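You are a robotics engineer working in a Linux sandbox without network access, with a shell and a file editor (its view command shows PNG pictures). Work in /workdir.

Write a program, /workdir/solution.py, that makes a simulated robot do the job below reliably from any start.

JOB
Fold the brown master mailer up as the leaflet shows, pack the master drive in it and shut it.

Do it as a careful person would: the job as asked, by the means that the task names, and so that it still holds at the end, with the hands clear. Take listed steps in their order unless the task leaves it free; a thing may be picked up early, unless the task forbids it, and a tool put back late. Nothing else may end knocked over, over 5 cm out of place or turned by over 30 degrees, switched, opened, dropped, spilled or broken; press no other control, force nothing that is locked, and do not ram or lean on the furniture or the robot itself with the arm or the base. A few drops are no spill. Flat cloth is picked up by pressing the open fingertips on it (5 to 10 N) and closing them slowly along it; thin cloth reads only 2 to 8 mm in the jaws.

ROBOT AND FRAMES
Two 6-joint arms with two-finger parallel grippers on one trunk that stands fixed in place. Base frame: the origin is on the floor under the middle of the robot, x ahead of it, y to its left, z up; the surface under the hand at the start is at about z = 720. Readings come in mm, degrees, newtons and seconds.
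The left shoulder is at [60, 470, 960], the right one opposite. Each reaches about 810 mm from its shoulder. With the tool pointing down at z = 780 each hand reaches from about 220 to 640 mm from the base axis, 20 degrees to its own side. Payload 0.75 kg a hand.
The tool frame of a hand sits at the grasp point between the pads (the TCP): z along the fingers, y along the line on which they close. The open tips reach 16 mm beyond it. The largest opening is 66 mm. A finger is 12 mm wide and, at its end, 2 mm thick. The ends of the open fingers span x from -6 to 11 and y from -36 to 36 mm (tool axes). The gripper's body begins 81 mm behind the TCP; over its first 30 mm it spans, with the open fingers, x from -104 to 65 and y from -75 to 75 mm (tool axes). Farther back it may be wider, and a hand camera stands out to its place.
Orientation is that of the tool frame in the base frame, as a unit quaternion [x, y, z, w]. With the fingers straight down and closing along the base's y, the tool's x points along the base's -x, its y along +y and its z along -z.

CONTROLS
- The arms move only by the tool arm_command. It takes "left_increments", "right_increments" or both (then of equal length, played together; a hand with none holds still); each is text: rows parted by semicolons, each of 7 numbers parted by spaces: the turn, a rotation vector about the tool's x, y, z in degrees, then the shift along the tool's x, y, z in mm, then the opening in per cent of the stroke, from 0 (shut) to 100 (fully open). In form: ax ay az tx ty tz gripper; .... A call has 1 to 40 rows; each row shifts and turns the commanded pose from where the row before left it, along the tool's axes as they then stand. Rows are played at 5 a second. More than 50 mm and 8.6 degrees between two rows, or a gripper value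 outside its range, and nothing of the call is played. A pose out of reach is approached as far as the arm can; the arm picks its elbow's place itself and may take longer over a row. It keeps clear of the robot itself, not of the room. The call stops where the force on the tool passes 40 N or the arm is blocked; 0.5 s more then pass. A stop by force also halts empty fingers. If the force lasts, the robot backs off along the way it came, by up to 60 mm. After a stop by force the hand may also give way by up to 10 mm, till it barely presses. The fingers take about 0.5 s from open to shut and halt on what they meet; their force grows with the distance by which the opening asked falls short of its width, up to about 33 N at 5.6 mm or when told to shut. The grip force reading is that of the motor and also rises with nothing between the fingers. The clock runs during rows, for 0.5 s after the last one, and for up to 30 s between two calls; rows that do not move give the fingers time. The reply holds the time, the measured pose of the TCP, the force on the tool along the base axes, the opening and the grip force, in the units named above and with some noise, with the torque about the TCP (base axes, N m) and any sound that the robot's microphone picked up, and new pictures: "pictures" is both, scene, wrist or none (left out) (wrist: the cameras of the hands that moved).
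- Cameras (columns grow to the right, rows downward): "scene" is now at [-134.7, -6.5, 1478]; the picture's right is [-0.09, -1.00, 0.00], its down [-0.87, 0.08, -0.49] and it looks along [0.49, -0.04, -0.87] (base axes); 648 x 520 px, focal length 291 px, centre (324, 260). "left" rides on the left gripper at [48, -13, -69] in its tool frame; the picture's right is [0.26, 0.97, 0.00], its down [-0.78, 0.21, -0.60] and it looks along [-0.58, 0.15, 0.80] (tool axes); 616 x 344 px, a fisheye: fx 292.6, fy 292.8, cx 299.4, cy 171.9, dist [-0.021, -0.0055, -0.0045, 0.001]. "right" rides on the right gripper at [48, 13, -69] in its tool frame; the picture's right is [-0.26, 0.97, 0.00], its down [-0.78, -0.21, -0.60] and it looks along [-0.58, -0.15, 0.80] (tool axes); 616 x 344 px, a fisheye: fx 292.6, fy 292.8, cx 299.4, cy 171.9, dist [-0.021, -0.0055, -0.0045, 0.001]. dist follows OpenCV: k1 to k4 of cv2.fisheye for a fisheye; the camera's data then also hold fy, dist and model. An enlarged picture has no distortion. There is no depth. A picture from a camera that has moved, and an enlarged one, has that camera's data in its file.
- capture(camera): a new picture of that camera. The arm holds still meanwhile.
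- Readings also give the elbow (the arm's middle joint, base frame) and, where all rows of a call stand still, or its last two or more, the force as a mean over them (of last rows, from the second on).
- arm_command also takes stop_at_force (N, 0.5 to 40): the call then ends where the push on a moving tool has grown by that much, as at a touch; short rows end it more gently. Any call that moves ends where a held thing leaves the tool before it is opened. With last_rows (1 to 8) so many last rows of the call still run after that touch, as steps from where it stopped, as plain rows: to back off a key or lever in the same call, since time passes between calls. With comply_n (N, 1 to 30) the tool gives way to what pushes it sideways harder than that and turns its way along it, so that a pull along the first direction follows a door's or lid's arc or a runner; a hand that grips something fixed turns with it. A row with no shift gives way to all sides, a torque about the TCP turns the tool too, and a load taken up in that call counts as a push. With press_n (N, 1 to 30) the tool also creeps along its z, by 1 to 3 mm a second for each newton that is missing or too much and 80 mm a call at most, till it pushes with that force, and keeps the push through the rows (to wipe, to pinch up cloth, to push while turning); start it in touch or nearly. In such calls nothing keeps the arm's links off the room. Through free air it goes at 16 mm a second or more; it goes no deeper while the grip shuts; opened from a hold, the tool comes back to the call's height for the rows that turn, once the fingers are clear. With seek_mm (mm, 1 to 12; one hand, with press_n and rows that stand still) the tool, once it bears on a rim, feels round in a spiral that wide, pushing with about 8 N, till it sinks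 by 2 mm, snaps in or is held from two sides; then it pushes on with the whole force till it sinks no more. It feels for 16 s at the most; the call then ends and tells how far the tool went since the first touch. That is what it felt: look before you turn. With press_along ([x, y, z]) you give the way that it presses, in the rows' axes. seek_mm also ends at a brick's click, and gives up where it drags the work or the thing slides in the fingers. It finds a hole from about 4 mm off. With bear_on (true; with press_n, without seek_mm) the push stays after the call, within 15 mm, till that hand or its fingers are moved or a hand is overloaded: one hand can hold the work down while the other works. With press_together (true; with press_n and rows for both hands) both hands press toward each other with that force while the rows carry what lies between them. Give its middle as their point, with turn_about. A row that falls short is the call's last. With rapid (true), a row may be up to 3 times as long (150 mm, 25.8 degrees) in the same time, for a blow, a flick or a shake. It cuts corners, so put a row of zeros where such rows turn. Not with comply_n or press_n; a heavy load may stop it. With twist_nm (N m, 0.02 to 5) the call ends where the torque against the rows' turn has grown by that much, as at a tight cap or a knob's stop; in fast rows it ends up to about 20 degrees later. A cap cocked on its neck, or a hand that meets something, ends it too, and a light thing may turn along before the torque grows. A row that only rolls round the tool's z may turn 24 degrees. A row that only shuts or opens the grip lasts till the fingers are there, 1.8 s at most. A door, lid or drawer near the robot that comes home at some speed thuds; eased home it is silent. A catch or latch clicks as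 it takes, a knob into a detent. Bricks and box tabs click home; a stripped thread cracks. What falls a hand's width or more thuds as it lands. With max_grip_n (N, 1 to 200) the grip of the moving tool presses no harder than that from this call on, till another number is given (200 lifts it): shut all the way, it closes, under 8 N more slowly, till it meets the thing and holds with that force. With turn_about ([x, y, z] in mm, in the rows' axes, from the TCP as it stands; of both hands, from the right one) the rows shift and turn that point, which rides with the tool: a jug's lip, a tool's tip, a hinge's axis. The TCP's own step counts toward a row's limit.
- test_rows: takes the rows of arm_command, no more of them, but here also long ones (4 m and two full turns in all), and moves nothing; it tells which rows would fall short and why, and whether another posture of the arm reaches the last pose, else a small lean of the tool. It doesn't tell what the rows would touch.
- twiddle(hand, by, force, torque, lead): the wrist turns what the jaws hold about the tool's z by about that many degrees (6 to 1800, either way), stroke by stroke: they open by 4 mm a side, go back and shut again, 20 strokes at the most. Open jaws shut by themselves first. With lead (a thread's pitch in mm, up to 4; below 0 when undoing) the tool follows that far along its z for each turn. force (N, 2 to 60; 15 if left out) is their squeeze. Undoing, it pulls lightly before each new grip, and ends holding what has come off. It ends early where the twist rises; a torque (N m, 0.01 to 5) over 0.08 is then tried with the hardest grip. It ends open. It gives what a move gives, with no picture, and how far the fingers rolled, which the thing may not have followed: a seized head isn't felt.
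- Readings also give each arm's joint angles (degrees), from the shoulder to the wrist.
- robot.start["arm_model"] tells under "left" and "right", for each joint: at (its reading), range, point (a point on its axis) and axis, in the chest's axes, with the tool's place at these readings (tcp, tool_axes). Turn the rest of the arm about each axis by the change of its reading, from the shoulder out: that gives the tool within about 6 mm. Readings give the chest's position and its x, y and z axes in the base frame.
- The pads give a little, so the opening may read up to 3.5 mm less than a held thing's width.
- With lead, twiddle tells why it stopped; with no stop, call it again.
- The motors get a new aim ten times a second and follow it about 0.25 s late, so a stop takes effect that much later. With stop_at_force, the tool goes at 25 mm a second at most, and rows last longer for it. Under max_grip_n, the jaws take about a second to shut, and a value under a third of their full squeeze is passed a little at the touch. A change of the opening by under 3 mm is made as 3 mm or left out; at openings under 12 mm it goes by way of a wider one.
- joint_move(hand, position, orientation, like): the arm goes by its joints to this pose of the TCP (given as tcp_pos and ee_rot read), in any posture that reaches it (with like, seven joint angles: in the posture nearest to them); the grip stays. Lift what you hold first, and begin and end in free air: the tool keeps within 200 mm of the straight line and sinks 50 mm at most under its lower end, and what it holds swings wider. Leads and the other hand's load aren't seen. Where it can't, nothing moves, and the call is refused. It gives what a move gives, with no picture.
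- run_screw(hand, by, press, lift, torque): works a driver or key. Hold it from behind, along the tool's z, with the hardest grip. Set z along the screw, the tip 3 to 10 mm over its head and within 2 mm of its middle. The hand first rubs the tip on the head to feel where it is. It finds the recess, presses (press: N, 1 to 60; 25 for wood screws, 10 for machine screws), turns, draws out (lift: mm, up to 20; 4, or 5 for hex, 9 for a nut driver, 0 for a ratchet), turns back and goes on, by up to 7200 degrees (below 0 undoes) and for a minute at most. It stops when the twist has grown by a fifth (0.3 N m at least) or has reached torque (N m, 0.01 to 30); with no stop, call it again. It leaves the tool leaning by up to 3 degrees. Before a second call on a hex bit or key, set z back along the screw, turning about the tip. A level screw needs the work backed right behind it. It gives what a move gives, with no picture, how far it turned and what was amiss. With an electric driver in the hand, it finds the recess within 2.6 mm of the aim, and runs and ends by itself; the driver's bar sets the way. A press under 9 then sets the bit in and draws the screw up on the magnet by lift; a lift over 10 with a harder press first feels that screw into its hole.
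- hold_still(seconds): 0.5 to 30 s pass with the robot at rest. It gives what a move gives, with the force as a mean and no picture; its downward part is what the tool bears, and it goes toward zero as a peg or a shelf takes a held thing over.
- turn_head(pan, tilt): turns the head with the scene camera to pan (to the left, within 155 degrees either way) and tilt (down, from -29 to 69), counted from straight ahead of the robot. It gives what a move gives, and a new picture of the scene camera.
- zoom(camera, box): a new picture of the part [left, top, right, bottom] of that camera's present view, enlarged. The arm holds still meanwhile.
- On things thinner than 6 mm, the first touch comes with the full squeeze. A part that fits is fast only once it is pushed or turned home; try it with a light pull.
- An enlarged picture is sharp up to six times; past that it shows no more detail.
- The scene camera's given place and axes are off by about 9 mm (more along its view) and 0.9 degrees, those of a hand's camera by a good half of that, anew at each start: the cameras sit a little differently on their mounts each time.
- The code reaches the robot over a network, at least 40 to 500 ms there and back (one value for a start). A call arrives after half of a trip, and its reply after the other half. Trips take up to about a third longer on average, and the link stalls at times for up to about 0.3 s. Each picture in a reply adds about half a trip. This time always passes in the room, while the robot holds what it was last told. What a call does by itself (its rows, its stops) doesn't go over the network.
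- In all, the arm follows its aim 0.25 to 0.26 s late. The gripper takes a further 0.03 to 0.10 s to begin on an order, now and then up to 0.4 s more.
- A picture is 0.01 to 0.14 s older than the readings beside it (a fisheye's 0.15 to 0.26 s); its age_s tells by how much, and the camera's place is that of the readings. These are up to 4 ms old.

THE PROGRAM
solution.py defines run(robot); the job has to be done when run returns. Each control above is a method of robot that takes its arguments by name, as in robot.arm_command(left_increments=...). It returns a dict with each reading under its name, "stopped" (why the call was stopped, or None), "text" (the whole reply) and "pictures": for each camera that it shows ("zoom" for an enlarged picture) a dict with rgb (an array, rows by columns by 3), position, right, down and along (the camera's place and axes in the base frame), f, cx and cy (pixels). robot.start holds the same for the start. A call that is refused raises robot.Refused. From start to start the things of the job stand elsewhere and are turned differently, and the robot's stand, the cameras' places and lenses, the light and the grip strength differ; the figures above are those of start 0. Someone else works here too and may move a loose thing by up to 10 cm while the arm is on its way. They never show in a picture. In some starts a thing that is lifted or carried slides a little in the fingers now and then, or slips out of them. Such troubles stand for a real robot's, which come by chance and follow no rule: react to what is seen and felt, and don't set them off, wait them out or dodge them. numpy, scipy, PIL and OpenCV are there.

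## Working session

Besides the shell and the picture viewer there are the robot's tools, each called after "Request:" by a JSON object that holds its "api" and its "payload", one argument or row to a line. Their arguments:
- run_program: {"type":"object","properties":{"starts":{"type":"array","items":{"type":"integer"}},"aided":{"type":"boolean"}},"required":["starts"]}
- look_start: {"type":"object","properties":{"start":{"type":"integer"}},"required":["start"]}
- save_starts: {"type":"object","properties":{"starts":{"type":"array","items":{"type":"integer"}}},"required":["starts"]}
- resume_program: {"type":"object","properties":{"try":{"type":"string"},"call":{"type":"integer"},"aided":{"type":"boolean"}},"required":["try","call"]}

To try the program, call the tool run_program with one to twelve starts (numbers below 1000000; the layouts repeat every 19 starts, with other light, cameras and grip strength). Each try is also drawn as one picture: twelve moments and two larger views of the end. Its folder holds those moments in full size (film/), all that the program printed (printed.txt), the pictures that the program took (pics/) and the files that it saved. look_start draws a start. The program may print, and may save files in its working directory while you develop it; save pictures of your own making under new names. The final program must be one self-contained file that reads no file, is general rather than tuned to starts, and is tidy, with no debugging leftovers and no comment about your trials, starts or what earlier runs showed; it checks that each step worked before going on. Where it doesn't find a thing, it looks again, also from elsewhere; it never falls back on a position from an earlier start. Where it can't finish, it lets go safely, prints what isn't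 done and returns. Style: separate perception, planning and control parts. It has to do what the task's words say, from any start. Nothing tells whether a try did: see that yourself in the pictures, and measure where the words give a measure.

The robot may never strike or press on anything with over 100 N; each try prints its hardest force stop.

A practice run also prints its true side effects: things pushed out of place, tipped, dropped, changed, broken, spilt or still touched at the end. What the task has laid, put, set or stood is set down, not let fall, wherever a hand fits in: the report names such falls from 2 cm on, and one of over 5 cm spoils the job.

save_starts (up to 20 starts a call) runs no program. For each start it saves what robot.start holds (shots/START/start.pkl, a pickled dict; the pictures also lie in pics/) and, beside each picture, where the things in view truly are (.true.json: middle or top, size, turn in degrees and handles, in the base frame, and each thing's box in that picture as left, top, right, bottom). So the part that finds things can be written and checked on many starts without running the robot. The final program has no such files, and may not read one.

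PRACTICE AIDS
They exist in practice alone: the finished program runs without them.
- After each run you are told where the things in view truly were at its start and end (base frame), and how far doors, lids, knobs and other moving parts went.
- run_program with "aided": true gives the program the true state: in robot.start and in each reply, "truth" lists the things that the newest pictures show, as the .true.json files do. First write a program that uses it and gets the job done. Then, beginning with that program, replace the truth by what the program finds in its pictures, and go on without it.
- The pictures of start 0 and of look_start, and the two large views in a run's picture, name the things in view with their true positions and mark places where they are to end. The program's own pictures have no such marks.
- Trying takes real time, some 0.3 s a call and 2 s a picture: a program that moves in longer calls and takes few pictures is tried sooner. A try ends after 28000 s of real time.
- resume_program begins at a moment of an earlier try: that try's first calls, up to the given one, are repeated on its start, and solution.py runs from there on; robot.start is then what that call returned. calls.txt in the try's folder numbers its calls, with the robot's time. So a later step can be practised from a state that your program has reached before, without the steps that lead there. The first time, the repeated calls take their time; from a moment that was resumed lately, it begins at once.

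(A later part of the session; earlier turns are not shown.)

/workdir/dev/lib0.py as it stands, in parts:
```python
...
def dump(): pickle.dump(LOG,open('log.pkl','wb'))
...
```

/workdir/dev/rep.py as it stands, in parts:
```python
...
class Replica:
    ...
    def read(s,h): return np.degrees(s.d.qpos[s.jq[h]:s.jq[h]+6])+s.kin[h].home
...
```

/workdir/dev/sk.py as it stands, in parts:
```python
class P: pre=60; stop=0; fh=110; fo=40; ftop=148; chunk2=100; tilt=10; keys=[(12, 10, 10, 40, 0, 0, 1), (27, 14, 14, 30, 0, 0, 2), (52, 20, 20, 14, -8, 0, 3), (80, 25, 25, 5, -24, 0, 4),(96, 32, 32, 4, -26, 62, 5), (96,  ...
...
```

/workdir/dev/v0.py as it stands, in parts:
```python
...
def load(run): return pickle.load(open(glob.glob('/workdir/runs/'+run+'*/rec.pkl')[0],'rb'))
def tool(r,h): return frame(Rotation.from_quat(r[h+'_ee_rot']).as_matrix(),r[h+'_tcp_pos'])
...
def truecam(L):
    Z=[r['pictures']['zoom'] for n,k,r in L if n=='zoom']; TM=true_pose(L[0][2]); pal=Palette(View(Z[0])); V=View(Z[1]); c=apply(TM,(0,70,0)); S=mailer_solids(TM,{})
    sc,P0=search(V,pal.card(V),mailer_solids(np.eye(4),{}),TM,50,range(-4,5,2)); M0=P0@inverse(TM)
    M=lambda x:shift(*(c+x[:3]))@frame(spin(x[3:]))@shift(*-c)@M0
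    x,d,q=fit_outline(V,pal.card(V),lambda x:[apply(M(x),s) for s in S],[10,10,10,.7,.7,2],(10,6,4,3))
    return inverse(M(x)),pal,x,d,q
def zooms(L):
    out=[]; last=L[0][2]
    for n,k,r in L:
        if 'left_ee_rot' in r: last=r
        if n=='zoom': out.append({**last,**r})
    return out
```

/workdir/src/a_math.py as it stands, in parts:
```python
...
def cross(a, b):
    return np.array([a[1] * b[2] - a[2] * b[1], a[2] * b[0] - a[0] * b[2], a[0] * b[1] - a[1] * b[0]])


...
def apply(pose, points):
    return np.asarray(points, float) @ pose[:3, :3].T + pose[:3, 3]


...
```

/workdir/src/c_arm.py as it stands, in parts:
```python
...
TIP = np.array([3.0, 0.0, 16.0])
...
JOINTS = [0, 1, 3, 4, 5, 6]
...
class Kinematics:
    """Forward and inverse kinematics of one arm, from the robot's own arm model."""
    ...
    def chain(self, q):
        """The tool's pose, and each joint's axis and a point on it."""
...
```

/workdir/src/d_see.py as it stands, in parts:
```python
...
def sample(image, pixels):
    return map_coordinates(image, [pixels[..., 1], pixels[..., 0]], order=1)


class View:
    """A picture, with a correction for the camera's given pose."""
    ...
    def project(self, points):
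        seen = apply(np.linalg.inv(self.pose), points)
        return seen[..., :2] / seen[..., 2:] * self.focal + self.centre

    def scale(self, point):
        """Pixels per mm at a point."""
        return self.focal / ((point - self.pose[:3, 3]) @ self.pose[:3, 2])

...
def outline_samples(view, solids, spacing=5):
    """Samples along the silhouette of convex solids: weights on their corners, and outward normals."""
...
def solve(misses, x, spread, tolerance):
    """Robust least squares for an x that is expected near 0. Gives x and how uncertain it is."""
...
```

View /workdir/pics/t.png

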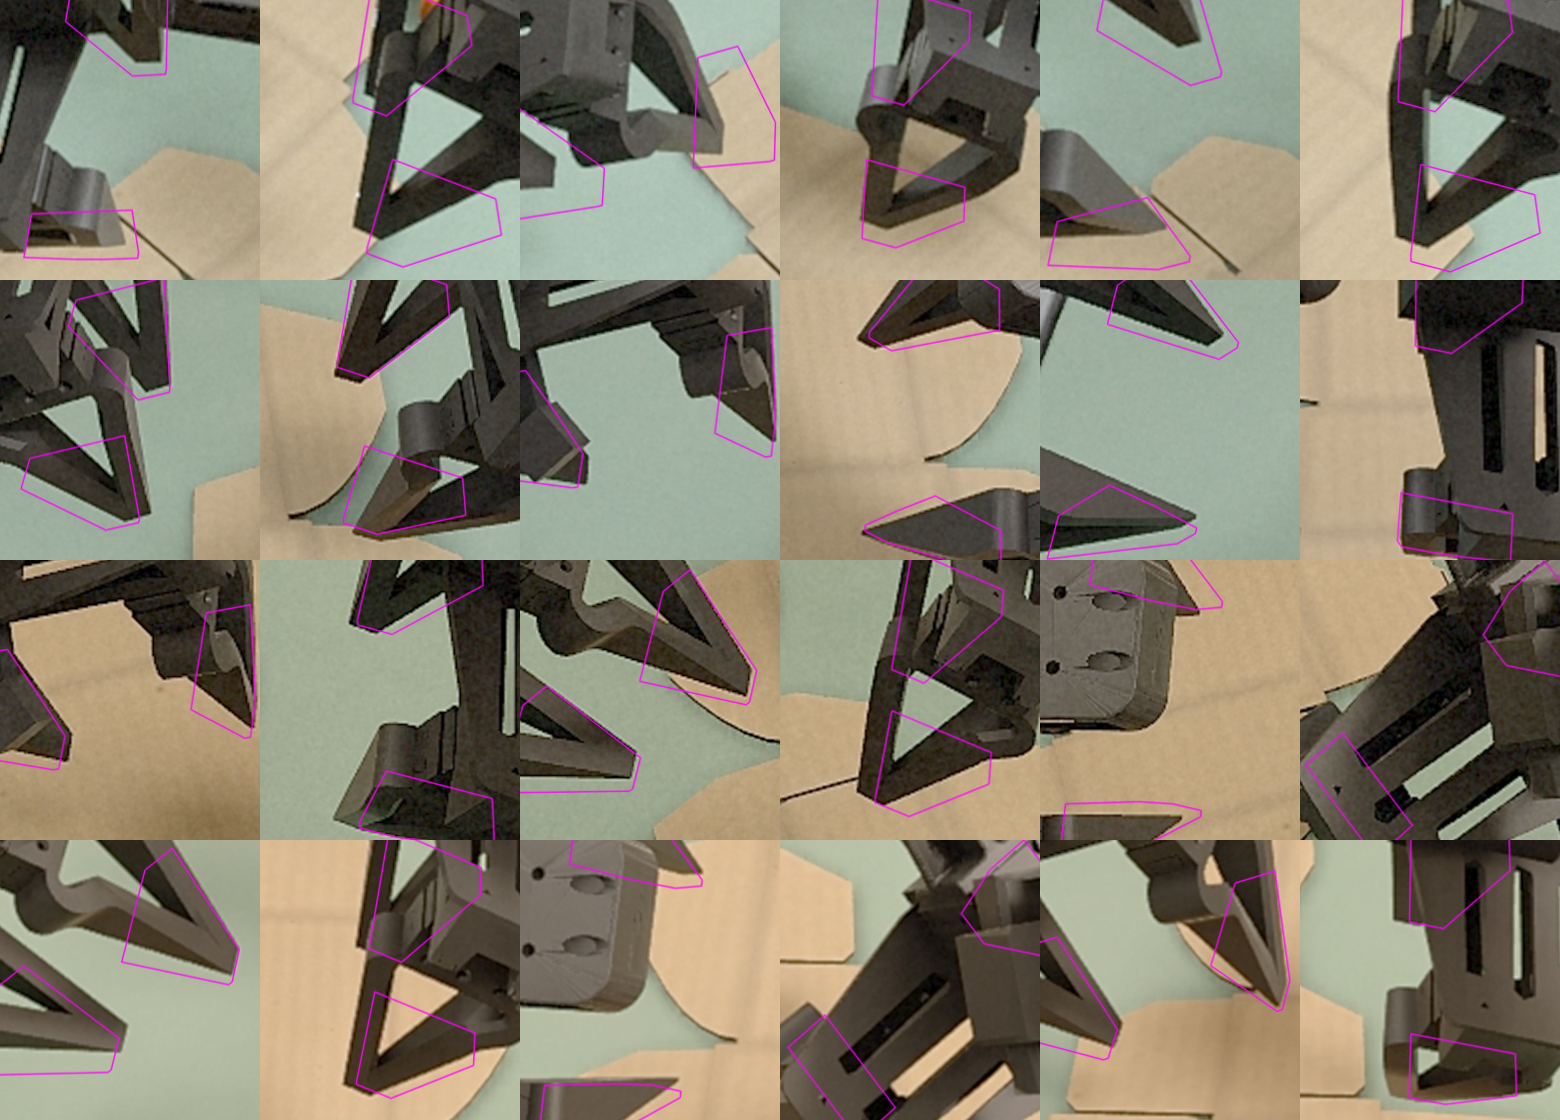

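```bash
cd /workdir; cat > dev/v1.py <<'E'
exec(open('/workdir/dev/v0.py').read())
def block(x,y,z): return np.array([(a,b,c) for a in x for b in y for c in z],float)
def taper(sec,g,o): return np.array([(a,g*(b+o),z) for z,x0,x1,y0,y1 in sec for a in (x0,x1) for b in (y0,y1)],float)
SH=np.array([-2,10,0,2, -13,21,1,16.])
def tipsec(sh): return [(16,*sh[:4]),(-20,*sh[4:])]
def body(o): return [taper([(-20,-13,21,1,16),(-50,-26,35,3,30),(-78,-26,35,5,32)],g,o) for g in (1,-1)]+[block((-27,27),(-76,76),(-102,-70)),block((-30,30),(-30,30),(-230,-100)),block((-115,-25),(-24,24),(-144,-96)),block((25,66),(-22,22),(-93,-62))]
def measure(V,T,o,sh=SH,reach=22,pre=np.eye(4)):
    T=pre@T; tips=[taper(tipsec(sh),g,o) for g in (1,-1)]; S=tips+body(o)
    W,N=outline_samples(V,[apply(T,s) for s in S],2); loc=W@np.vstack(S); P=V.project(apply(T,loc)); sc=V.scale(T[:3,3]); lg=np.log(V.light+8); out=[]
    R=int(reach*sc); G=np.stack(np.mgrid[-R:R+1,-R:R+1],-1).astype(float)
    for k in range(2):
        m=(W[:,8*k:8*k+8].sum(1)>.5)&(loc[:,2]>-14)
        if m.sum()<12: continue
        p,n=P[m],N[m]; ev=np.linalg.eigvalsh(n.T@n)
        if ev[0]<3 or (loc[m,2]>10).sum()<6: continue
        Q=p[:,None,None]+G; nn=n[:,None,None]
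        s=np.clip(sample(lg,Q+2*nn)-sample(lg,Q-2*nn),-.2,.5).mean(0)
        i=np.unravel_index(s.argmax(),s.shape); out.append(dict(k=k,shift=G[i],score=s.max()*2,loc=loc[m],W=W[m][:,8*k:8*k+8],n=n,p=p+G[i],sc=sc))
        off=np.arange(-4,4.1,.25); pr=sample(V.light,out[-1]['p'][:,None]+off[:,None]*n[:,None]); g=pr[:,4:]-pr[:,:-4]; j=g.argmax(1)
        out[-1]['edge']=out[-1]['p']+off[j+2][:,None]*n; out[-1]['ok']=g.max(1)>7
    return out
E
cat > /tmp/a.py <<'E'
exec(open('/workdir/dev/v1.py').read())
D=[]
for st in (9,14,8,12):
  L=load('038_start%d'%st); C,pal,*e=truecam(L); K={h:Kinematics(L[0][2]['arm_model'][h],np.array([0,0,960.])) for h in ('left','right')}
  for i,r in enumerate(zooms(L)[2:]):
    p=r['pictures']['zoom']; V=View(p,C)
    for h in ('left','right'):
        T=tool(r,h); o=r[h+'_opening']/2; q=K[h].solve(T,np.array(r[h+'_joint angles'])[JOINTS])[0]
        for m in measure(V,T,o):
            m.update(st=st,h=h,i=i,T=T,o=o,q=q,K=K[h],cam=(V.pose,V.focal,V.centre),chain=K[h].chain(q)); m.pop('K'); D.append(m)
  for h in ('left','right'): print(st,h,' '.join('%d.%d(%.0f,%.0f|%.1f)'%(m['i'],m['k'],*(m['shift']/m['sc']),m['score']) for m in D if m['st']==st and m['h']==h))
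pickle.dump(D,open('/tmp/D.pkl','wb'))
E
python3 /tmp/a.py
```

```text
9 left 0.1(-5,-4|0.9) 1.0(-16,-7|1.0) 1.1(-17,-4|1.0) 2.0(-6,-13|0.9) 2.1(-10,-10|0.9) 3.0(2,-9|0.9) 3.1(-5,-8|1.0) 4.1(-5,-8|1.0) 5.0(-15,-12|0.9) 5.1(-16,-7|0.9) 6.1(-5,-10|1.0) 7.0(-11,-13|0.9) 7.1(-12,-9|1.0) 8.1(-21,0|0.9) 9.0(-3,-11|1.0) 9.1(-5,-10|1.0) 10.0(-3,-14|0.9) 10.1(-8,-11|1.0) 11.0(-19,-15|0.9) 11.1(-18,-9|0.9) 12.1(-4,-8|1.0) 13.0(-14,-11|0.9) 13.1(-15,-8|1.0) 14.0(-7,-7|0.7) 14.1(-4,-14|0.8) 15.0(5,-8|1.0) 15.1(-1,-5|1.0)
9 right 0.0(-6,-10|0.9) 0.1(2,-4|0.9) 1.1(-1,-7|1.0) 2.0(-6,-9|0.9) 2.1(-4,19|0.9) 3.0(7,-3|0.9) 3.1(-1,-6|0.8) 4.0(-4,-10|1.0) 4.1(2,-7|1.0) 6.0(-2,-5|1.0) 6.1(4,-3|0.8) 7.0(-5,-10|0.9) 7.1(-7,13|0.9) 9.0(-4,-6|0.9) 10.0(-4,-7|1.0) 13.0(5,-7|1.0) 13.1(0,-6|1.0) 15.0(-4,-7|1.0)
14 left 0.0(-1,-2|1.0) 0.1(1,-1|0.9) 1.0(-5,-1|1.0) 1.1(-5,-6|0.9) 2.0(-2,-5|0.9) 2.1(2,-4|1.0) 3.0(1,-4|1.0) 3.1(3,-3|1.0) 4.1(1,-8|1.0) 5.0(-5,-5|1.0) 5.1(-2,-4|1.0) 6.1(0,-10|1.0) 7.0(-4,-4|0.9) 7.1(-14,-14|0.9) 8.0(-10,-1|1.0) 8.1(-4,0|0.9) 9.0(-2,-6|0.9) 9.1(1,-10|0.9) 10.0(-1,-7|1.0) 10.1(1,-6|1.0) 11.0(-7,-6|1.0) 11.1(-4,-5|1.0) 12.1(6,-7|0.9) 13.0(-6,-4|0.9) 13.1(-16,-12|0.8) 14.0(1,-3|0.8) 14.1(-3,-6|0.8) 15.0(3,-5|1.0) 15.1(5,-4|1.0)
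14 right 0.0(2,1|1.0) 0.1(-2,0|1.0) 1.1(8,1|1.0) 2.0(2,1|1.0) 3.0(0,1|1.0) 3.1(6,3|0.8) 4.0(2,2|1.0) 4.1(-1,-4|0.9) 6.0(2,2|1.0) 6.1(-2,1|1.0) 7.0(4,2|1.0) 9.0(2,0|1.0) 10.0(0,3|1.0) 13.0(2,1|1.0) 13.1(9,-3|1.0) 15.0(3,1|1.0)
8 left 0.0(0,-1|1.0) 0.1(2,0|1.0) 1.0(-5,-2|1.0) 1.1(-5,-2|0.9) 2.0(-1,-4|0.9) 2.1(0,-2|1.0) 3.0(1,-3|1.0) 3.1(1,-2|1.0) 4.1(1,-4|1.0) 5.0(-5,-3|0.9) 5.1(-4,-1|1.0) 6.1(1,-6|1.0) 7.0(-2,-3|0.9) 7.1(-14,-9|0.9) 8.0(-8,1|1.0) 8.1(-6,3|0.9) 9.0(1,-4|0.9) 9.1(1,-6|0.9) 10.0(-1,-7|0.9) 10.1(-1,-3|1.0) 11.0(-5,-4|0.9) 11.1(-5,-2|1.0) 12.1(3,-5|1.0) 13.0(-4,-3|1.0) 13.1(-5,-4|0.9) 14.0(-1,-1|0.8) 14.1(-3,-6|0.8) 15.0(3,-3|0.9) 15.1(3,-2|1.0)
8 right 0.0(-9,-4|1.0) 0.1(-5,-2|1.0) 1.1(-4,-2|1.0) 2.0(-10,-2|1.0) 3.0(0,-1|0.9) 3.1(-3,-2|0.9) 4.0(0,-2|1.0) 4.1(4,-2|1.0) 6.0(-7,-1|0.9) 6.1(-3,-1|1.0) 7.0(-6,-5|1.0) 9.0(-1,-2|1.0) 10.0(-3,-3|0.9) 13.0(-1,-5|1.0) 13.1(21,-14|0.8) 15.0(-8,-2|1.0)
12 left 0.0(-1,-1|1.0) 0.1(-4,-1|1.0) 1.0(2,-7|1.0) 1.1(1,-4|1.0) 2.0(0,-6|0.8) 2.1(-4,-1|1.0) 3.0(0,-3|1.0) 3.1(-5,-2|1.0) 4.1(-2,-2|0.9) 5.0(-1,-8|0.9) 5.1(-3,-2|1.0) 6.1(-2,-3|1.0) 7.0(1,-7|0.9) 7.1(-1,-4|0.9) 8.1(-3,-3|0.9) 9.0(1,-5|0.9) 9.1(-1,-4|0.9) 10.0(1,-8|0.9) 10.1(-4,-3|1.0) 11.0(-3,-9|0.8) 11.1(-5,-3|1.0) 12.1(0,-3|1.0) 13.0(-1,-7|0.9) 13.1(-2,-4|0.9) 14.0(-6,-1|0.8) 14.1(-2,-4|0.9) 15.0(4,-3|1.0) 15.1(-1,-2|1.0)
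12 right 0.0(-8,-2|1.0) 0.1(-7,-3|1.0) 1.1(-1,0|1.0) 2.0(-9,0|1.0) 2.1(-8,-1|1.0) 3.0(-1,-3|1.0) 3.1(0,-1|0.9) 4.0(3,-1|1.0) 4.1(3,-3|0.9) 6.0(-7,-1|1.0) 6.1(-6,-2|1.0) 7.0(-5,-2|1.0) 9.0(-7,-1|1.0) 10.0(1,0|0.8) 13.0(-3,-3|1.0) 13.1(0,-2|0.9) 15.0(-6,1|1.0)
```

```bash
cd /workdir; cat > /tmp/b.py <<'E'
exec(open('/workdir/dev/v1.py').read())
from scipy.optimize import least_squares
np.set_printoptions(precision=2)
D=[m for m in pickle.load(open('/tmp/D.pkl','rb')) if m['score']>.85]; arms=sorted({(m['st'],m['h']) for m in D})
def proj(cam,P): q=apply(np.linalg.inv(cam[0]),P); return q[...,:2]/q[...,2:]*cam[1]+cam[2]
def basis(m,mode,P):
    pose,ax,pt=m['chain']; B=[np.cross(ax[j],P-pt[j])*np.pi/180 for j in range(6)]; one=np.ones((len(P),1))
    lever=np.array([cross((.7*pt[4]+.3*pose[:3,3] if j<3 else pose[:3,3])-pt[j],(0,0,-1))@ax[j] for j in range(6)])
    lv5=cross(apply(pose,(-90,0,-120))-pt[5],(0,0,-1))@ax[5]
    out=list(B); sp=[1,1,1,1.5,1.5,3]
    if 't' in mode: out+=[one*pose[:3,k] for k in range(3)]; sp+=[3,3,2]
    if 'b' in mode: out+=[one*np.eye(3)[k] for k in range(3)]; sp+=[3,3,3]
    if 'g' in mode: out+=[B[j]*lever[j]/(400 if j<3 else 150) for j in (1,2,3,4)]; sp+=[.5,.5,1,1]
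    if 's' in mode: out+=[B[j]*np.tanh(lever[j]/15) for j in (3,4)]+[B[5]*np.tanh(lv5/10)]; sp+=[1,1,2]
    if 'k' in mode: out+=[B[j]*(m['q'][j]-[45,40,80,40,50,0][j])/90 for j in range(6)]; sp+=[1]*5+[2]
    return np.array(out),np.array(sp,float)
for mode in sys.argv[1].split(','):
    rows=[];rhs=[];ids=[]
    for n,m in enumerate(D):
        ok=m['ok']; P=apply(m['T'],m['loc'][ok]); B,sp=basis(m,mode,P); N=m['n'][ok]; p0=proj(m['cam'],P)
        Jm=lambda d:((proj(m['cam'],P+d*.01)-p0)*N).sum(1)/.01/m['sc']
        A=np.zeros((len(P),8+len(arms)*len(sp))); a=arms.index((m['st'],m['h']))
        for k in range(8):
            sh=SH.copy(); sh[k]+=1; A[:,k]=Jm((m['W'][ok]@(taper(tipsec(sh),(1,-1)[m['k']],0)-taper(tipsec(SH),(1,-1)[m['k']],0)))@m['T'][:3,:3].T)
        for k in range(len(sp)): A[:,8+a*len(sp)+k]=Jm(B[k])
        w=np.sqrt(4/len(P)); rows.append(A*w); rhs.append(((m['edge'][ok]-p0)*N).sum(1)/m['sc']*w); ids+=[(n,w)]*len(P)
    A=np.vstack(rows); b=np.concatenate(rhs); ids=np.array(ids); S=np.r_[[2]*8,np.tile(sp,len(arms))]; w=np.ones(len(b))
    for it in range(30):
        x=np.linalg.solve((A.T*w)@A+np.diag(1/S**2),(A.T*w)@b); r=(b-A@x)/ids[:,1]; w=1/(1+(r/max(1.2,8-it))**2)
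    print('mode',mode,'median',np.median(np.abs(r)).round(2),'shape',SH+x[:8])
    for a,k in enumerate(arms):
        e=[]
        for n,m in enumerate(D):
            if (m['st'],m['h'])==k: N=m['n'][m['ok']]; e.append(np.linalg.norm(np.linalg.lstsq(N,r[ids[:,0]==n],rcond=None)[0]))
        print(' ',k,x[8+a*len(sp):8+(a+1)*len(sp)].round(1),'res %.1f %.1f'%(np.median(e),np.percentile(e,85)))
E
python3 /tmp/b.py j,jt,jb,jg,js,jk,jtb
```

```text
mode j median 0.5 shape [ -2.14   7.74   0.01   1.56 -15.09  15.4    4.09  17.9 ]
  (8, 'left') [-0.4  0.5  0.2  1.4 -1.3 -1.1] res 1.0 1.8
  (8, 'right') [ 0.1  0.2  0.   1.4 -1.2  2.7] res 0.9 2.4
  (9, 'left') [-1.8  0.2  1.   3.9 -2.4 -8.6] res 1.1 2.6
  (9, 'right') [-0.6 -0.  -0.5  1.2  0.4  6.2] res 1.3 2.6
  (12, 'left') [-0.4  0.  -0.1  0.9  0.7 -4.2] res 0.8 1.5
  (12, 'right') [-0.1  0.7 -0.2  1.6 -1.4 -1.8] res 1.3 2.2
  (14, 'left') [-0.5  0.1  0.4  2.2 -1.1  1.3] res 0.8 1.5
  (14, 'right') [ 0.1  0.2 -0.3 -0.3  0.8 -3.6] res 1.2 1.6
mode jt median 0.47 shape [ -1.08   9.17   0.01   1.43 -14.09  16.85   4.23  17.7 ]
  (8, 'left') [-0.3  0.4  0.2  1.5 -1.2 -1.1 -0.4 -0.4 -0.8] res 0.8 1.5
  (8, 'right') [-0.1  0.1  0.1  1.4 -1.3  2.6 -1.6  0.8  1. ] res 0.9 2.4
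  (9, 'left') [-1.6  0.2  1.   3.8 -2.2 -8.4 -1.4 -0.4 -2.4] res 0.9 2.0
  (9, 'right') [-0.3 -0.2 -0.1  1.4 -0.   3.3 -3.5 -0.4 -2.3] res 2.3 4.9
  (12, 'left') [-0.4  0.  -0.1  0.8  0.7 -4.1 -1.2 -0.1 -0.4] res 0.7 1.5
  (12, 'right') [-0.3  0.6 -0.1  1.6 -1.5 -1.8 -1.8  0.8  1.9] res 1.2 1.7
  (14, 'left') [-0.4 -0.   0.3  2.1 -1.   1.4 -0.8 -0.4 -1. ] res 0.8 1.3
  (14, 'right') [ 0.   0.4 -0.4 -0.3  0.9 -3.6 -1.1  0.6  0.2] res 0.9 1.4
mode jb median 0.33 shape [ -1.83   7.94   0.1    1.45 -15.08  15.21   4.08  17.95]
  (8, 'left') [-0.7 -0.   0.   1.6 -1.2 -1.4 -2.   0.  -6.2] res 0.5 0.9
  (8, 'right') [-0.6 -0.1  0.1  1.5 -1.1  2.  -2.9  3.4 -4.7] res 0.6 1.1
  (9, 'left') [-1.5 -0.2  0.4  3.9 -2.4 -8.1 -3.   4.3 -5.3] res 0.8 1.3
  (9, 'right') [-0.8  0.3  0.1  1.5  0.6  6.   4.5  3.4  2.6] res 1.0 1.8
  (12, 'left') [-0.6 -0.3  0.   1.1  0.7 -4.5  1.9  0.1 -6.4] res 0.4 0.9
  (12, 'right') [-0.5  0.3 -0.6  1.5 -1.4 -1.7 -5.9  0.7 -5.1] res 0.7 1.3
  (14, 'left') [-0.7 -0.3  0.3  2.3 -1.1  1.  -0.2  0.1 -5.1] res 0.5 0.9
  (14, 'right') [-0.1 -0.  -0.4 -0.3  0.9 -3.7 -1.   0.2 -4. ] res 0.8 1.4
mode jg median 0.44 shape [ -2.23   7.92   0.19   1.58 -15.05  15.62   4.15  17.97]
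  (8, 'left') [-0.4  1.  -0.1  1.5 -1.2 -1.  -0.4  0.3  0.6  0.5] res 0.8 1.6
  (8, 'right') [-0.1  1.4 -0.3  1.3 -1.1  2.4 -0.7 -0.2 -0.2  0.5] res 0.8 1.2
  (9, 'left') [-1.8 -0.1  1.   4.1 -2.4 -8.5  0.   0.4  0.8  0.2] res 0.9 2.3
  (9, 'right') [-0.7  0.1 -0.4  1.   0.5  6.2 -0.  -0.3 -0.7  0.1] res 1.3 2.5
  (12, 'left') [-0.4  0.4 -0.3  1.1  0.7 -4.2 -0.3  0.4  0.7  0.3] res 0.7 1.2
  (12, 'right') [-0.1  1.3 -0.5  1.3 -1.3 -1.5 -0.3 -0.   0.2  0.7] res 1.4 1.9
  (14, 'left') [-0.5  0.5 -0.   1.9 -1.   1.5 -0.3  0.4  0.2  0.5] res 0.5 1.3
  (14, 'right') [ 0.1  0.6 -0.4 -0.4  0.9 -3.5 -0.2 -0.   0.6  0.5] res 0.9 1.2
mode js median 0.46 shape [ -2.19   7.92   0.21   1.55 -14.94  15.66   4.37  17.86]
  (8, 'left') [-0.4  0.5  0.1  1.1 -1.2 -0.7 -0.1  0.2 -0.4] res 0.7 1.6
  (8, 'right') [ 0.1  0.1  0.   0.7 -1.2  2.9 -0.4  0.2 -0.4] res 1.2 2.2
  (9, 'left') [-1.8  0.3  0.9  3.6 -2.4 -8.2 -0.3  0.1 -0.4] res 1.1 2.5
  (9, 'right') [-0.6 -0.1 -0.4  0.6  0.4  6.5 -0.4  0.2  0.6] res 1.4 2.5
  (12, 'left') [-0.4  0.1 -0.2  0.6  0.7 -3.7 -0.   0.2 -0.3] res 0.8 1.3
  (12, 'right') [-0.   0.6 -0.3  1.  -1.3 -1.4 -0.3  0.1 -0.6] res 1.4 2.2
  (14, 'left') [-0.5  0.2  0.2  1.1 -1.1  1.5 -0.8  0.2  0.1] res 0.6 1.4
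  (14, 'right') [ 0.1  0.2 -0.3 -0.3  0.9 -3.3  0.3  0.1 -0.5] res 1.1 1.2
mode jk median 0.39 shape [ -2.16   8.     0.19   1.67 -15.08  15.63   4.    18.02]
  (8, 'left') [-0.6  0.7  0.   1.5 -1.3 -1.4  0.2 -1.5 -0.3 -0.2 -0.3  0.2] res 0.7 1.2
  (8, 'right') [-0.3  1.  -0.6  1.7 -1.2  2.1 -0.3 -1.4  0.1  0.3  0.4 -0. ] res 0.5 1.1
  (9, 'left') [-1.7  0.1  1.2  4.  -2.6 -7.9  0.8  0.  -0.2 -0.5 -0.8  1. ] res 0.8 1.4
  (9, 'right') [-0.8  0.2 -0.7  1.4  0.5  5.9 -0.   0.8  0.4  0.1 -0.9 -0.2] res 1.1 2.5
  (12, 'left') [-0.7  0.2 -0.1  1.2  0.5 -4.3 -0.6 -1.1 -0.4 -0.5 -0.6  0.3] res 0.6 1.1
  (12, 'right') [-0.2  1.  -0.4  1.5 -1.5 -1.7  0.7 -1.6 -0.4  0.2  0.2  0.2] res 0.9 1.8
  (14, 'left') [-0.7  0.3  0.2  2.2 -1.3  1.1 -0.1 -1.3 -0.3  0.  -0.7  0.2] res 0.6 0.9
  (14, 'right') [ 0.   0.4 -0.4 -0.3  0.8 -3.8 -0.1 -1.  -0.3 -0.   0.  -0.1] res 0.8 1.3
mode jtb median 0.31 shape [ -0.83   9.22   0.05   1.47 -14.08  16.61   4.13  17.88]
  (8, 'left') [-0.7 -0.   0.1  1.6 -1.1 -1.4 -0.9 -0.3 -1.5 -2.  -0.7 -5.8] res 0.4 0.8
  (8, 'right') [-0.8 -0.   0.1  1.5 -1.2  1.9 -0.8  0.3  0.8 -3.   4.3 -4.1] res 0.5 0.8
  (9, 'left') [-1.6 -0.2  0.4  3.9 -2.1 -8.2 -1.6 -0.2 -2.3 -3.8  2.6 -4.9] res 0.6 1.1
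  (9, 'right') [-0.6  0.   0.4  1.6  0.2  3.2 -3.3 -0.3 -1.6  3.8  3.3  0.9] res 1.9 4.4
  (12, 'left') [-0.7 -0.3  0.   1.1  0.8 -4.6 -1.4 -0.1 -1.1  1.5 -0.9 -6. ] res 0.4 0.9
  (12, 'right') [-0.5  0.3 -0.5  1.5 -1.4 -1.8 -1.4  0.5  0.6 -4.9  0.4 -4.6] res 0.8 1.2
  (14, 'left') [-0.7 -0.3  0.3  2.3 -0.9  1.  -1.1 -0.3 -1.6 -0.4 -0.9 -4.6] res 0.6 0.8
  (14, 'right') [-0.2  0.2 -0.5 -0.3  0.9 -3.7 -0.9  0.4 -0.2 -1.2  0.6 -3.7] res 0.7 1.5
```

```bash
cd /workdir; cat > /tmp/c.py <<'E'
exec(open('/workdir/dev/v1.py').read())
np.set_printoptions(precision=1)
Mj={(12,'left'):[-0.4,0,-0.1,0.9,0.7,-4.2,0,0,0],(12,'right'):[-0.1,0.7,-0.2,1.6,-1.4,-1.8,0,0,0],(14,'left'):[-0.5,0.1,0.4,2.2,-1.1,1.3,0,0,0],(14,'right'):[0.1,0.2,-0.3,-0.3,0.8,-3.6,0,0,0]}
Mb={(12,'left'):[-0.6,-0.3,0,1.1,0.7,-4.5,1.9,0.1,-6.4],(12,'right'):[-0.5,0.3,-0.6,1.5,-1.4,-1.7,-5.9,0.7,-5.1],(14,'left'):[-0.7,-0.3,0.3,2.3,-1.1,1,-0.2,0.1,-5.1],(14,'right'):[-0.1,0,-0.4,-0.3,0.9,-3.7,-1,0.2,-4]}
for run,st in (('037',12),('019',14),('015',14)):
  L=load(run); K={h:Kinematics(L[0][2]['arm_model'][h],np.array([0,0,960.])) for h in ('left','right')}; seen=[]
  for i,(n,kw,r) in enumerate(L):
    for h in K:
        if n!='arm_command' or h+'_increments' not in kw: continue
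        T=tool(r,h); o=max(0,r[h+'_opening']/2); c=[(x,g*(o+y),16) for x in (-2,8) for y in (0,1.5) for g in (1,-1)]
        z0=apply(T,c)[:,2].min()-720
        if z0>4: continue
        q=K[h].solve(T,np.array(r[h+'_joint angles'])[JOINTS])[0]
        zs=[apply(K[h].chain(q+M[st,h][:6])[0],c)[:,2].min()-720+M[st,h][8] for M in (Mj,Mb)]
        print(run,i,h[0],'read %.1f j %.1f jb %.1f'%(z0,*zs),'Fz %.0f'%r[h+'_wrist_force'][2],'o%.0f'%(2*o),apply(T,TIP)[:2].round())
E
python3 /tmp/c.py | head -50
```

```text
037 6 r read 0.1 j -3.7 jb -1.6 Fz 24 o0 [488.  53.]
037 8 l read -1.0 j -0.3 jb -4.5 Fz 11 o66 [489. 205.]
037 9 l read -0.6 j 0.2 jb -4.0 Fz 1 o66 [486. 204.]
037 9 r read 0.1 j -3.7 jb -1.6 Fz 26 o0 [488.  53.]
037 10 r read -0.0 j -3.8 jb -1.7 Fz 25 o0 [488.  53.]
037 15 l read 2.6 j 6.0 jb 2.0 Fz 1 o66 [459. 188.]
037 38 r read 1.8 j -3.4 jb -2.6 Fz 26 o0 [391.  -3.]
037 41 l read 3.8 j 3.9 jb -0.5 Fz 1 o66 [296.  46.]
037 150 l read -4.1 j -1.1 jb -4.6 Fz 18 o0 [444.  42.]
019 4 r read 3.1 j 2.0 jb 0.6 Fz 24 o0 [497. -36.]
019 7 l read -1.7 j -3.2 jb -3.9 Fz 10 o66 [488.  92.]
019 8 l read -1.7 j -3.2 jb -3.9 Fz 7 o66 [488.  91.]
019 9 l read -1.4 j -2.9 jb -3.6 Fz -3 o66 [488.  91.]
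019 17 r read 1.8 j 2.5 jb 0.7 Fz 20 o0 [313. -81.]
019 19 l read 2.3 j 0.6 jb 0.1 Fz 2 o66 [486.  77.]
015 4 r read 3.5 j 2.3 jb 0.9 Fz 13 o0 [500. -31.]
015 7 l read -1.9 j -3.3 jb -4.0 Fz 14 o66 [492.  98.]
015 8 l read -1.7 j -3.2 jb -3.9 Fz 10 o66 [498.  95.]
```

```bash
cd /workdir; ls; wc -l src/*.py dev/*.py; cat dev/mk.sh; cat src/a_math.py src/b_model.py
```

```text
__pycache__
dev
pics
runs
shots
solution.py
src
start0
    83 src/a_math.py
    65 src/b_model.py
    59 src/c_arm.py
   171 src/d_see.py
    56 src/e_plan.py
   140 src/f_rig.py
    21 dev/an1.py
    16 dev/an2.py
    24 dev/an3.py
    22 dev/an4.py
    31 dev/an5.py
    39 dev/an6.py
    26 dev/an7.py
    12 dev/an8.py
    25 dev/cal.py
   111 dev/ctl.py
    23 dev/e1.py
    33 dev/e10.py
    38 dev/e11.py
     9 dev/e12.py
    39 dev/e13.py
    23 dev/e2.py
    44 dev/e3.py
    24 dev/e4.py
    24 dev/e5.py
    37 dev/e6.py
    37 dev/e7.py
    22 dev/e8.py
    29 dev/e9.py
    70 dev/fit0.py
    38 dev/geo.py
    81 dev/harness.py
    29 dev/kin.py
    18 dev/lay.py
    55 dev/lib0.py
    11 dev/lo.py
    12 dev/mon.py
    21 dev/plat.py
    17 dev/rect.py
   155 dev/rep.py
   205 dev/sk.py
    10 dev/tab.py
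    26 dev/v0.py
    21 dev/v1.py
   179 dev/x.py
  2231 total
#!/bin/bash
# mk.sh "body of main" [try call]
cd /workdir
{ cat src/a_math.py src/b_model.py src/c_arm.py src/e_plan.py src/f_rig.py dev/harness.py dev/sk.py dev/x.py dev/cal.py
echo; echo "def main(R):"; echo "    J=Job(R); $1"
[ -n "$2" ] && echo "RESUME=('$2',$3)"; } > solution.py
python3 -m py_compile solution.py
"""Fold the roll-end mailer, pack the drive in it and shut it.

Parts: geometry and models, perception, planning (tool paths) and control.
Lengths are in mm, angles in degrees and forces in newtons.
"""
import cv2
import numpy as np
from scipy.ndimage import map_coordinates
from scipy.spatial.transform import Rotation

# ======================================================================
# Geometry
# ======================================================================

TABLE_Z = 720.0


def sind(a):
    return np.sin(np.radians(a))


def cosd(a):
    return np.cos(np.radians(a))


def unit(v):
    v = np.asarray(v, float)
    return v / np.linalg.norm(v)


def at_most(v, length):
    return v * length / max(length, np.linalg.norm(v))


def cross(a, b):
    return np.array([a[1] * b[2] - a[2] * b[1], a[2] * b[0] - a[0] * b[2], a[0] * b[1] - a[1] * b[0]])


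def wrap(angle, period=360.0):
    return (angle + period / 2) % period - period / 2


def frame(rot=np.eye(3), pos=(0, 0, 0)):
    out = np.eye(4)
    out[:3, :3], out[:3, 3] = rot, pos
    return out


def shift(*pos):
    return frame(pos=pos)


def turn(axis, angle, about=(0, 0, 0)):
    """Turn by an angle about a unit axis through a point."""
    x, y, z = axis
    skew = np.array([[0, -z, y], [z, 0, -x], [-y, x, 0]], float)
    rot = np.eye(3) + sind(angle) * skew + (1 - cosd(angle)) * skew @ skew
    return frame(rot, about - rot @ about)


def inverse(pose):
    return frame(pose[:3, :3].T, -pose[:3, :3].T @ pose[:3, 3])


def apply(pose, points):
    return np.asarray(points, float) @ pose[:3, :3].T + pose[:3, 3]


def rotvec(rot):
    return np.degrees(Rotation.from_matrix(rot).as_rotvec())


def spin(vector):
    return Rotation.from_rotvec(np.radians(vector)).as_matrix()


def on_table(x, y, yaw):
    return shift(x, y, TABLE_Z) @ turn((0, 0, 1), yaw)


def yaw_of(pose):
    return np.degrees(np.arctan2(pose[1, 0], pose[0, 0]))


# ======================================================================
# The mailer: u runs to the right, v towards the lid, z up from the table
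# ======================================================================

CARD = 3.0
MID = CARD / 2
HALF_LENGTH, HALF_WIDTH, WALL = 88.3, 56.5, 53.0
LID_HINGE, TUCK_HINGE, TUCK_END = 109.6, 219.2, 266.0
EAR_HINGE, WING_HINGE, WING_EDGE, SIDE_EDGE = 84.8, 77.0, 119.5, 197.0
TOP_HINGE, INNER_HINGE = 141.2, 148.1
LEFT, RIGHT = -1, 1


def mirrored(outline):
    return [(-u, v) for u, v in reversed(outline)]


def whole(half):
    return half + mirrored(half)


def make_panels():
    """Panel name -> (parent, point on its crease, outward direction, outline in the flat blank)."""
    panels = {
        "base": (None, None, None, whole([(88.3, -56.5), (88.3, 56.5)])),
        "front": ("base", (0, -HALF_WIDTH), (0, -1),
                  whole([(0.1, -99), (5, -100.5), (8.6, -104), (10.2, -109.5), (84.8, -109.5), (84.8, -56.5)])),
        "back": ("base", (0, HALF_WIDTH), (0, 1), whole([(84.8, 56.5), (84.8, 109.6)])),
        "lid": ("back", (0, LID_HINGE), (0, 1), whole([(77, 109.6), (77, 219.2)])),
        "tuck": ("lid", (0, TUCK_HINGE), (0, 1),
                 whole([(71.5, 219.2), (71.5, 245), (69, 254), (62, 262), (52, 266)])),
    }
    ear = [(84.8, 59.6), (132, 59.6), (135.6, 63), (135.6, 91.5), (111, 105.8), (84.8, 107.5)]
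    right_half = {
        "back ear": ("back", EAR_HINGE, ear),
        "front ear": ("front", EAR_HINGE, [(u, -v) for u, v in reversed(ear)]),
        "outer": ("base", HALF_LENGTH, [(88.3, -58), (141.2, -58), (141.2, 58), (88.3, 58)]),
        "top": ("outer", TOP_HINGE, [(141.2, -54.5), (148.1, -54.5), (148.1, 54.5), (141.2, 54.5)]),
        "inner": ("top", INNER_HINGE, [(148.1, -54.5), (197, -51.3), (197, 51.3), (148.1, 54.5)]),
        "wing": ("lid", WING_HINGE, [(77, 113), (88, 114.5), (101, 128), (111, 142.5), (119.5, 158.5),
                                     (119.5, 198), (77, 213)]),
    }
    for side in (LEFT, RIGHT):
        for name, (parent, hinge, outline) in right_half.items():
            parent = (parent, side) if parent in right_half else parent
            panels[name, side] = (parent, (side * hinge, 0), (side, 0), outline if side > 0 else mirrored(outline))
    return panels


PANELS = make_panels()


def panel_pose(name, angles):
    """Takes points of the flat blank to where they lie at these crease angles."""
    parent, hinge, outward, _ = PANELS[name]
    if parent is None:
        return np.eye(4)
    fold = turn((outward[1], -outward[0], 0), angles.get(name, 0.0), np.array([*hinge, MID]))
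    return panel_pose(parent, angles) @ fold


def panel_point(name, angles, u, v, z=0.0):
    return apply(panel_pose(name, angles), (u, v, z))
```

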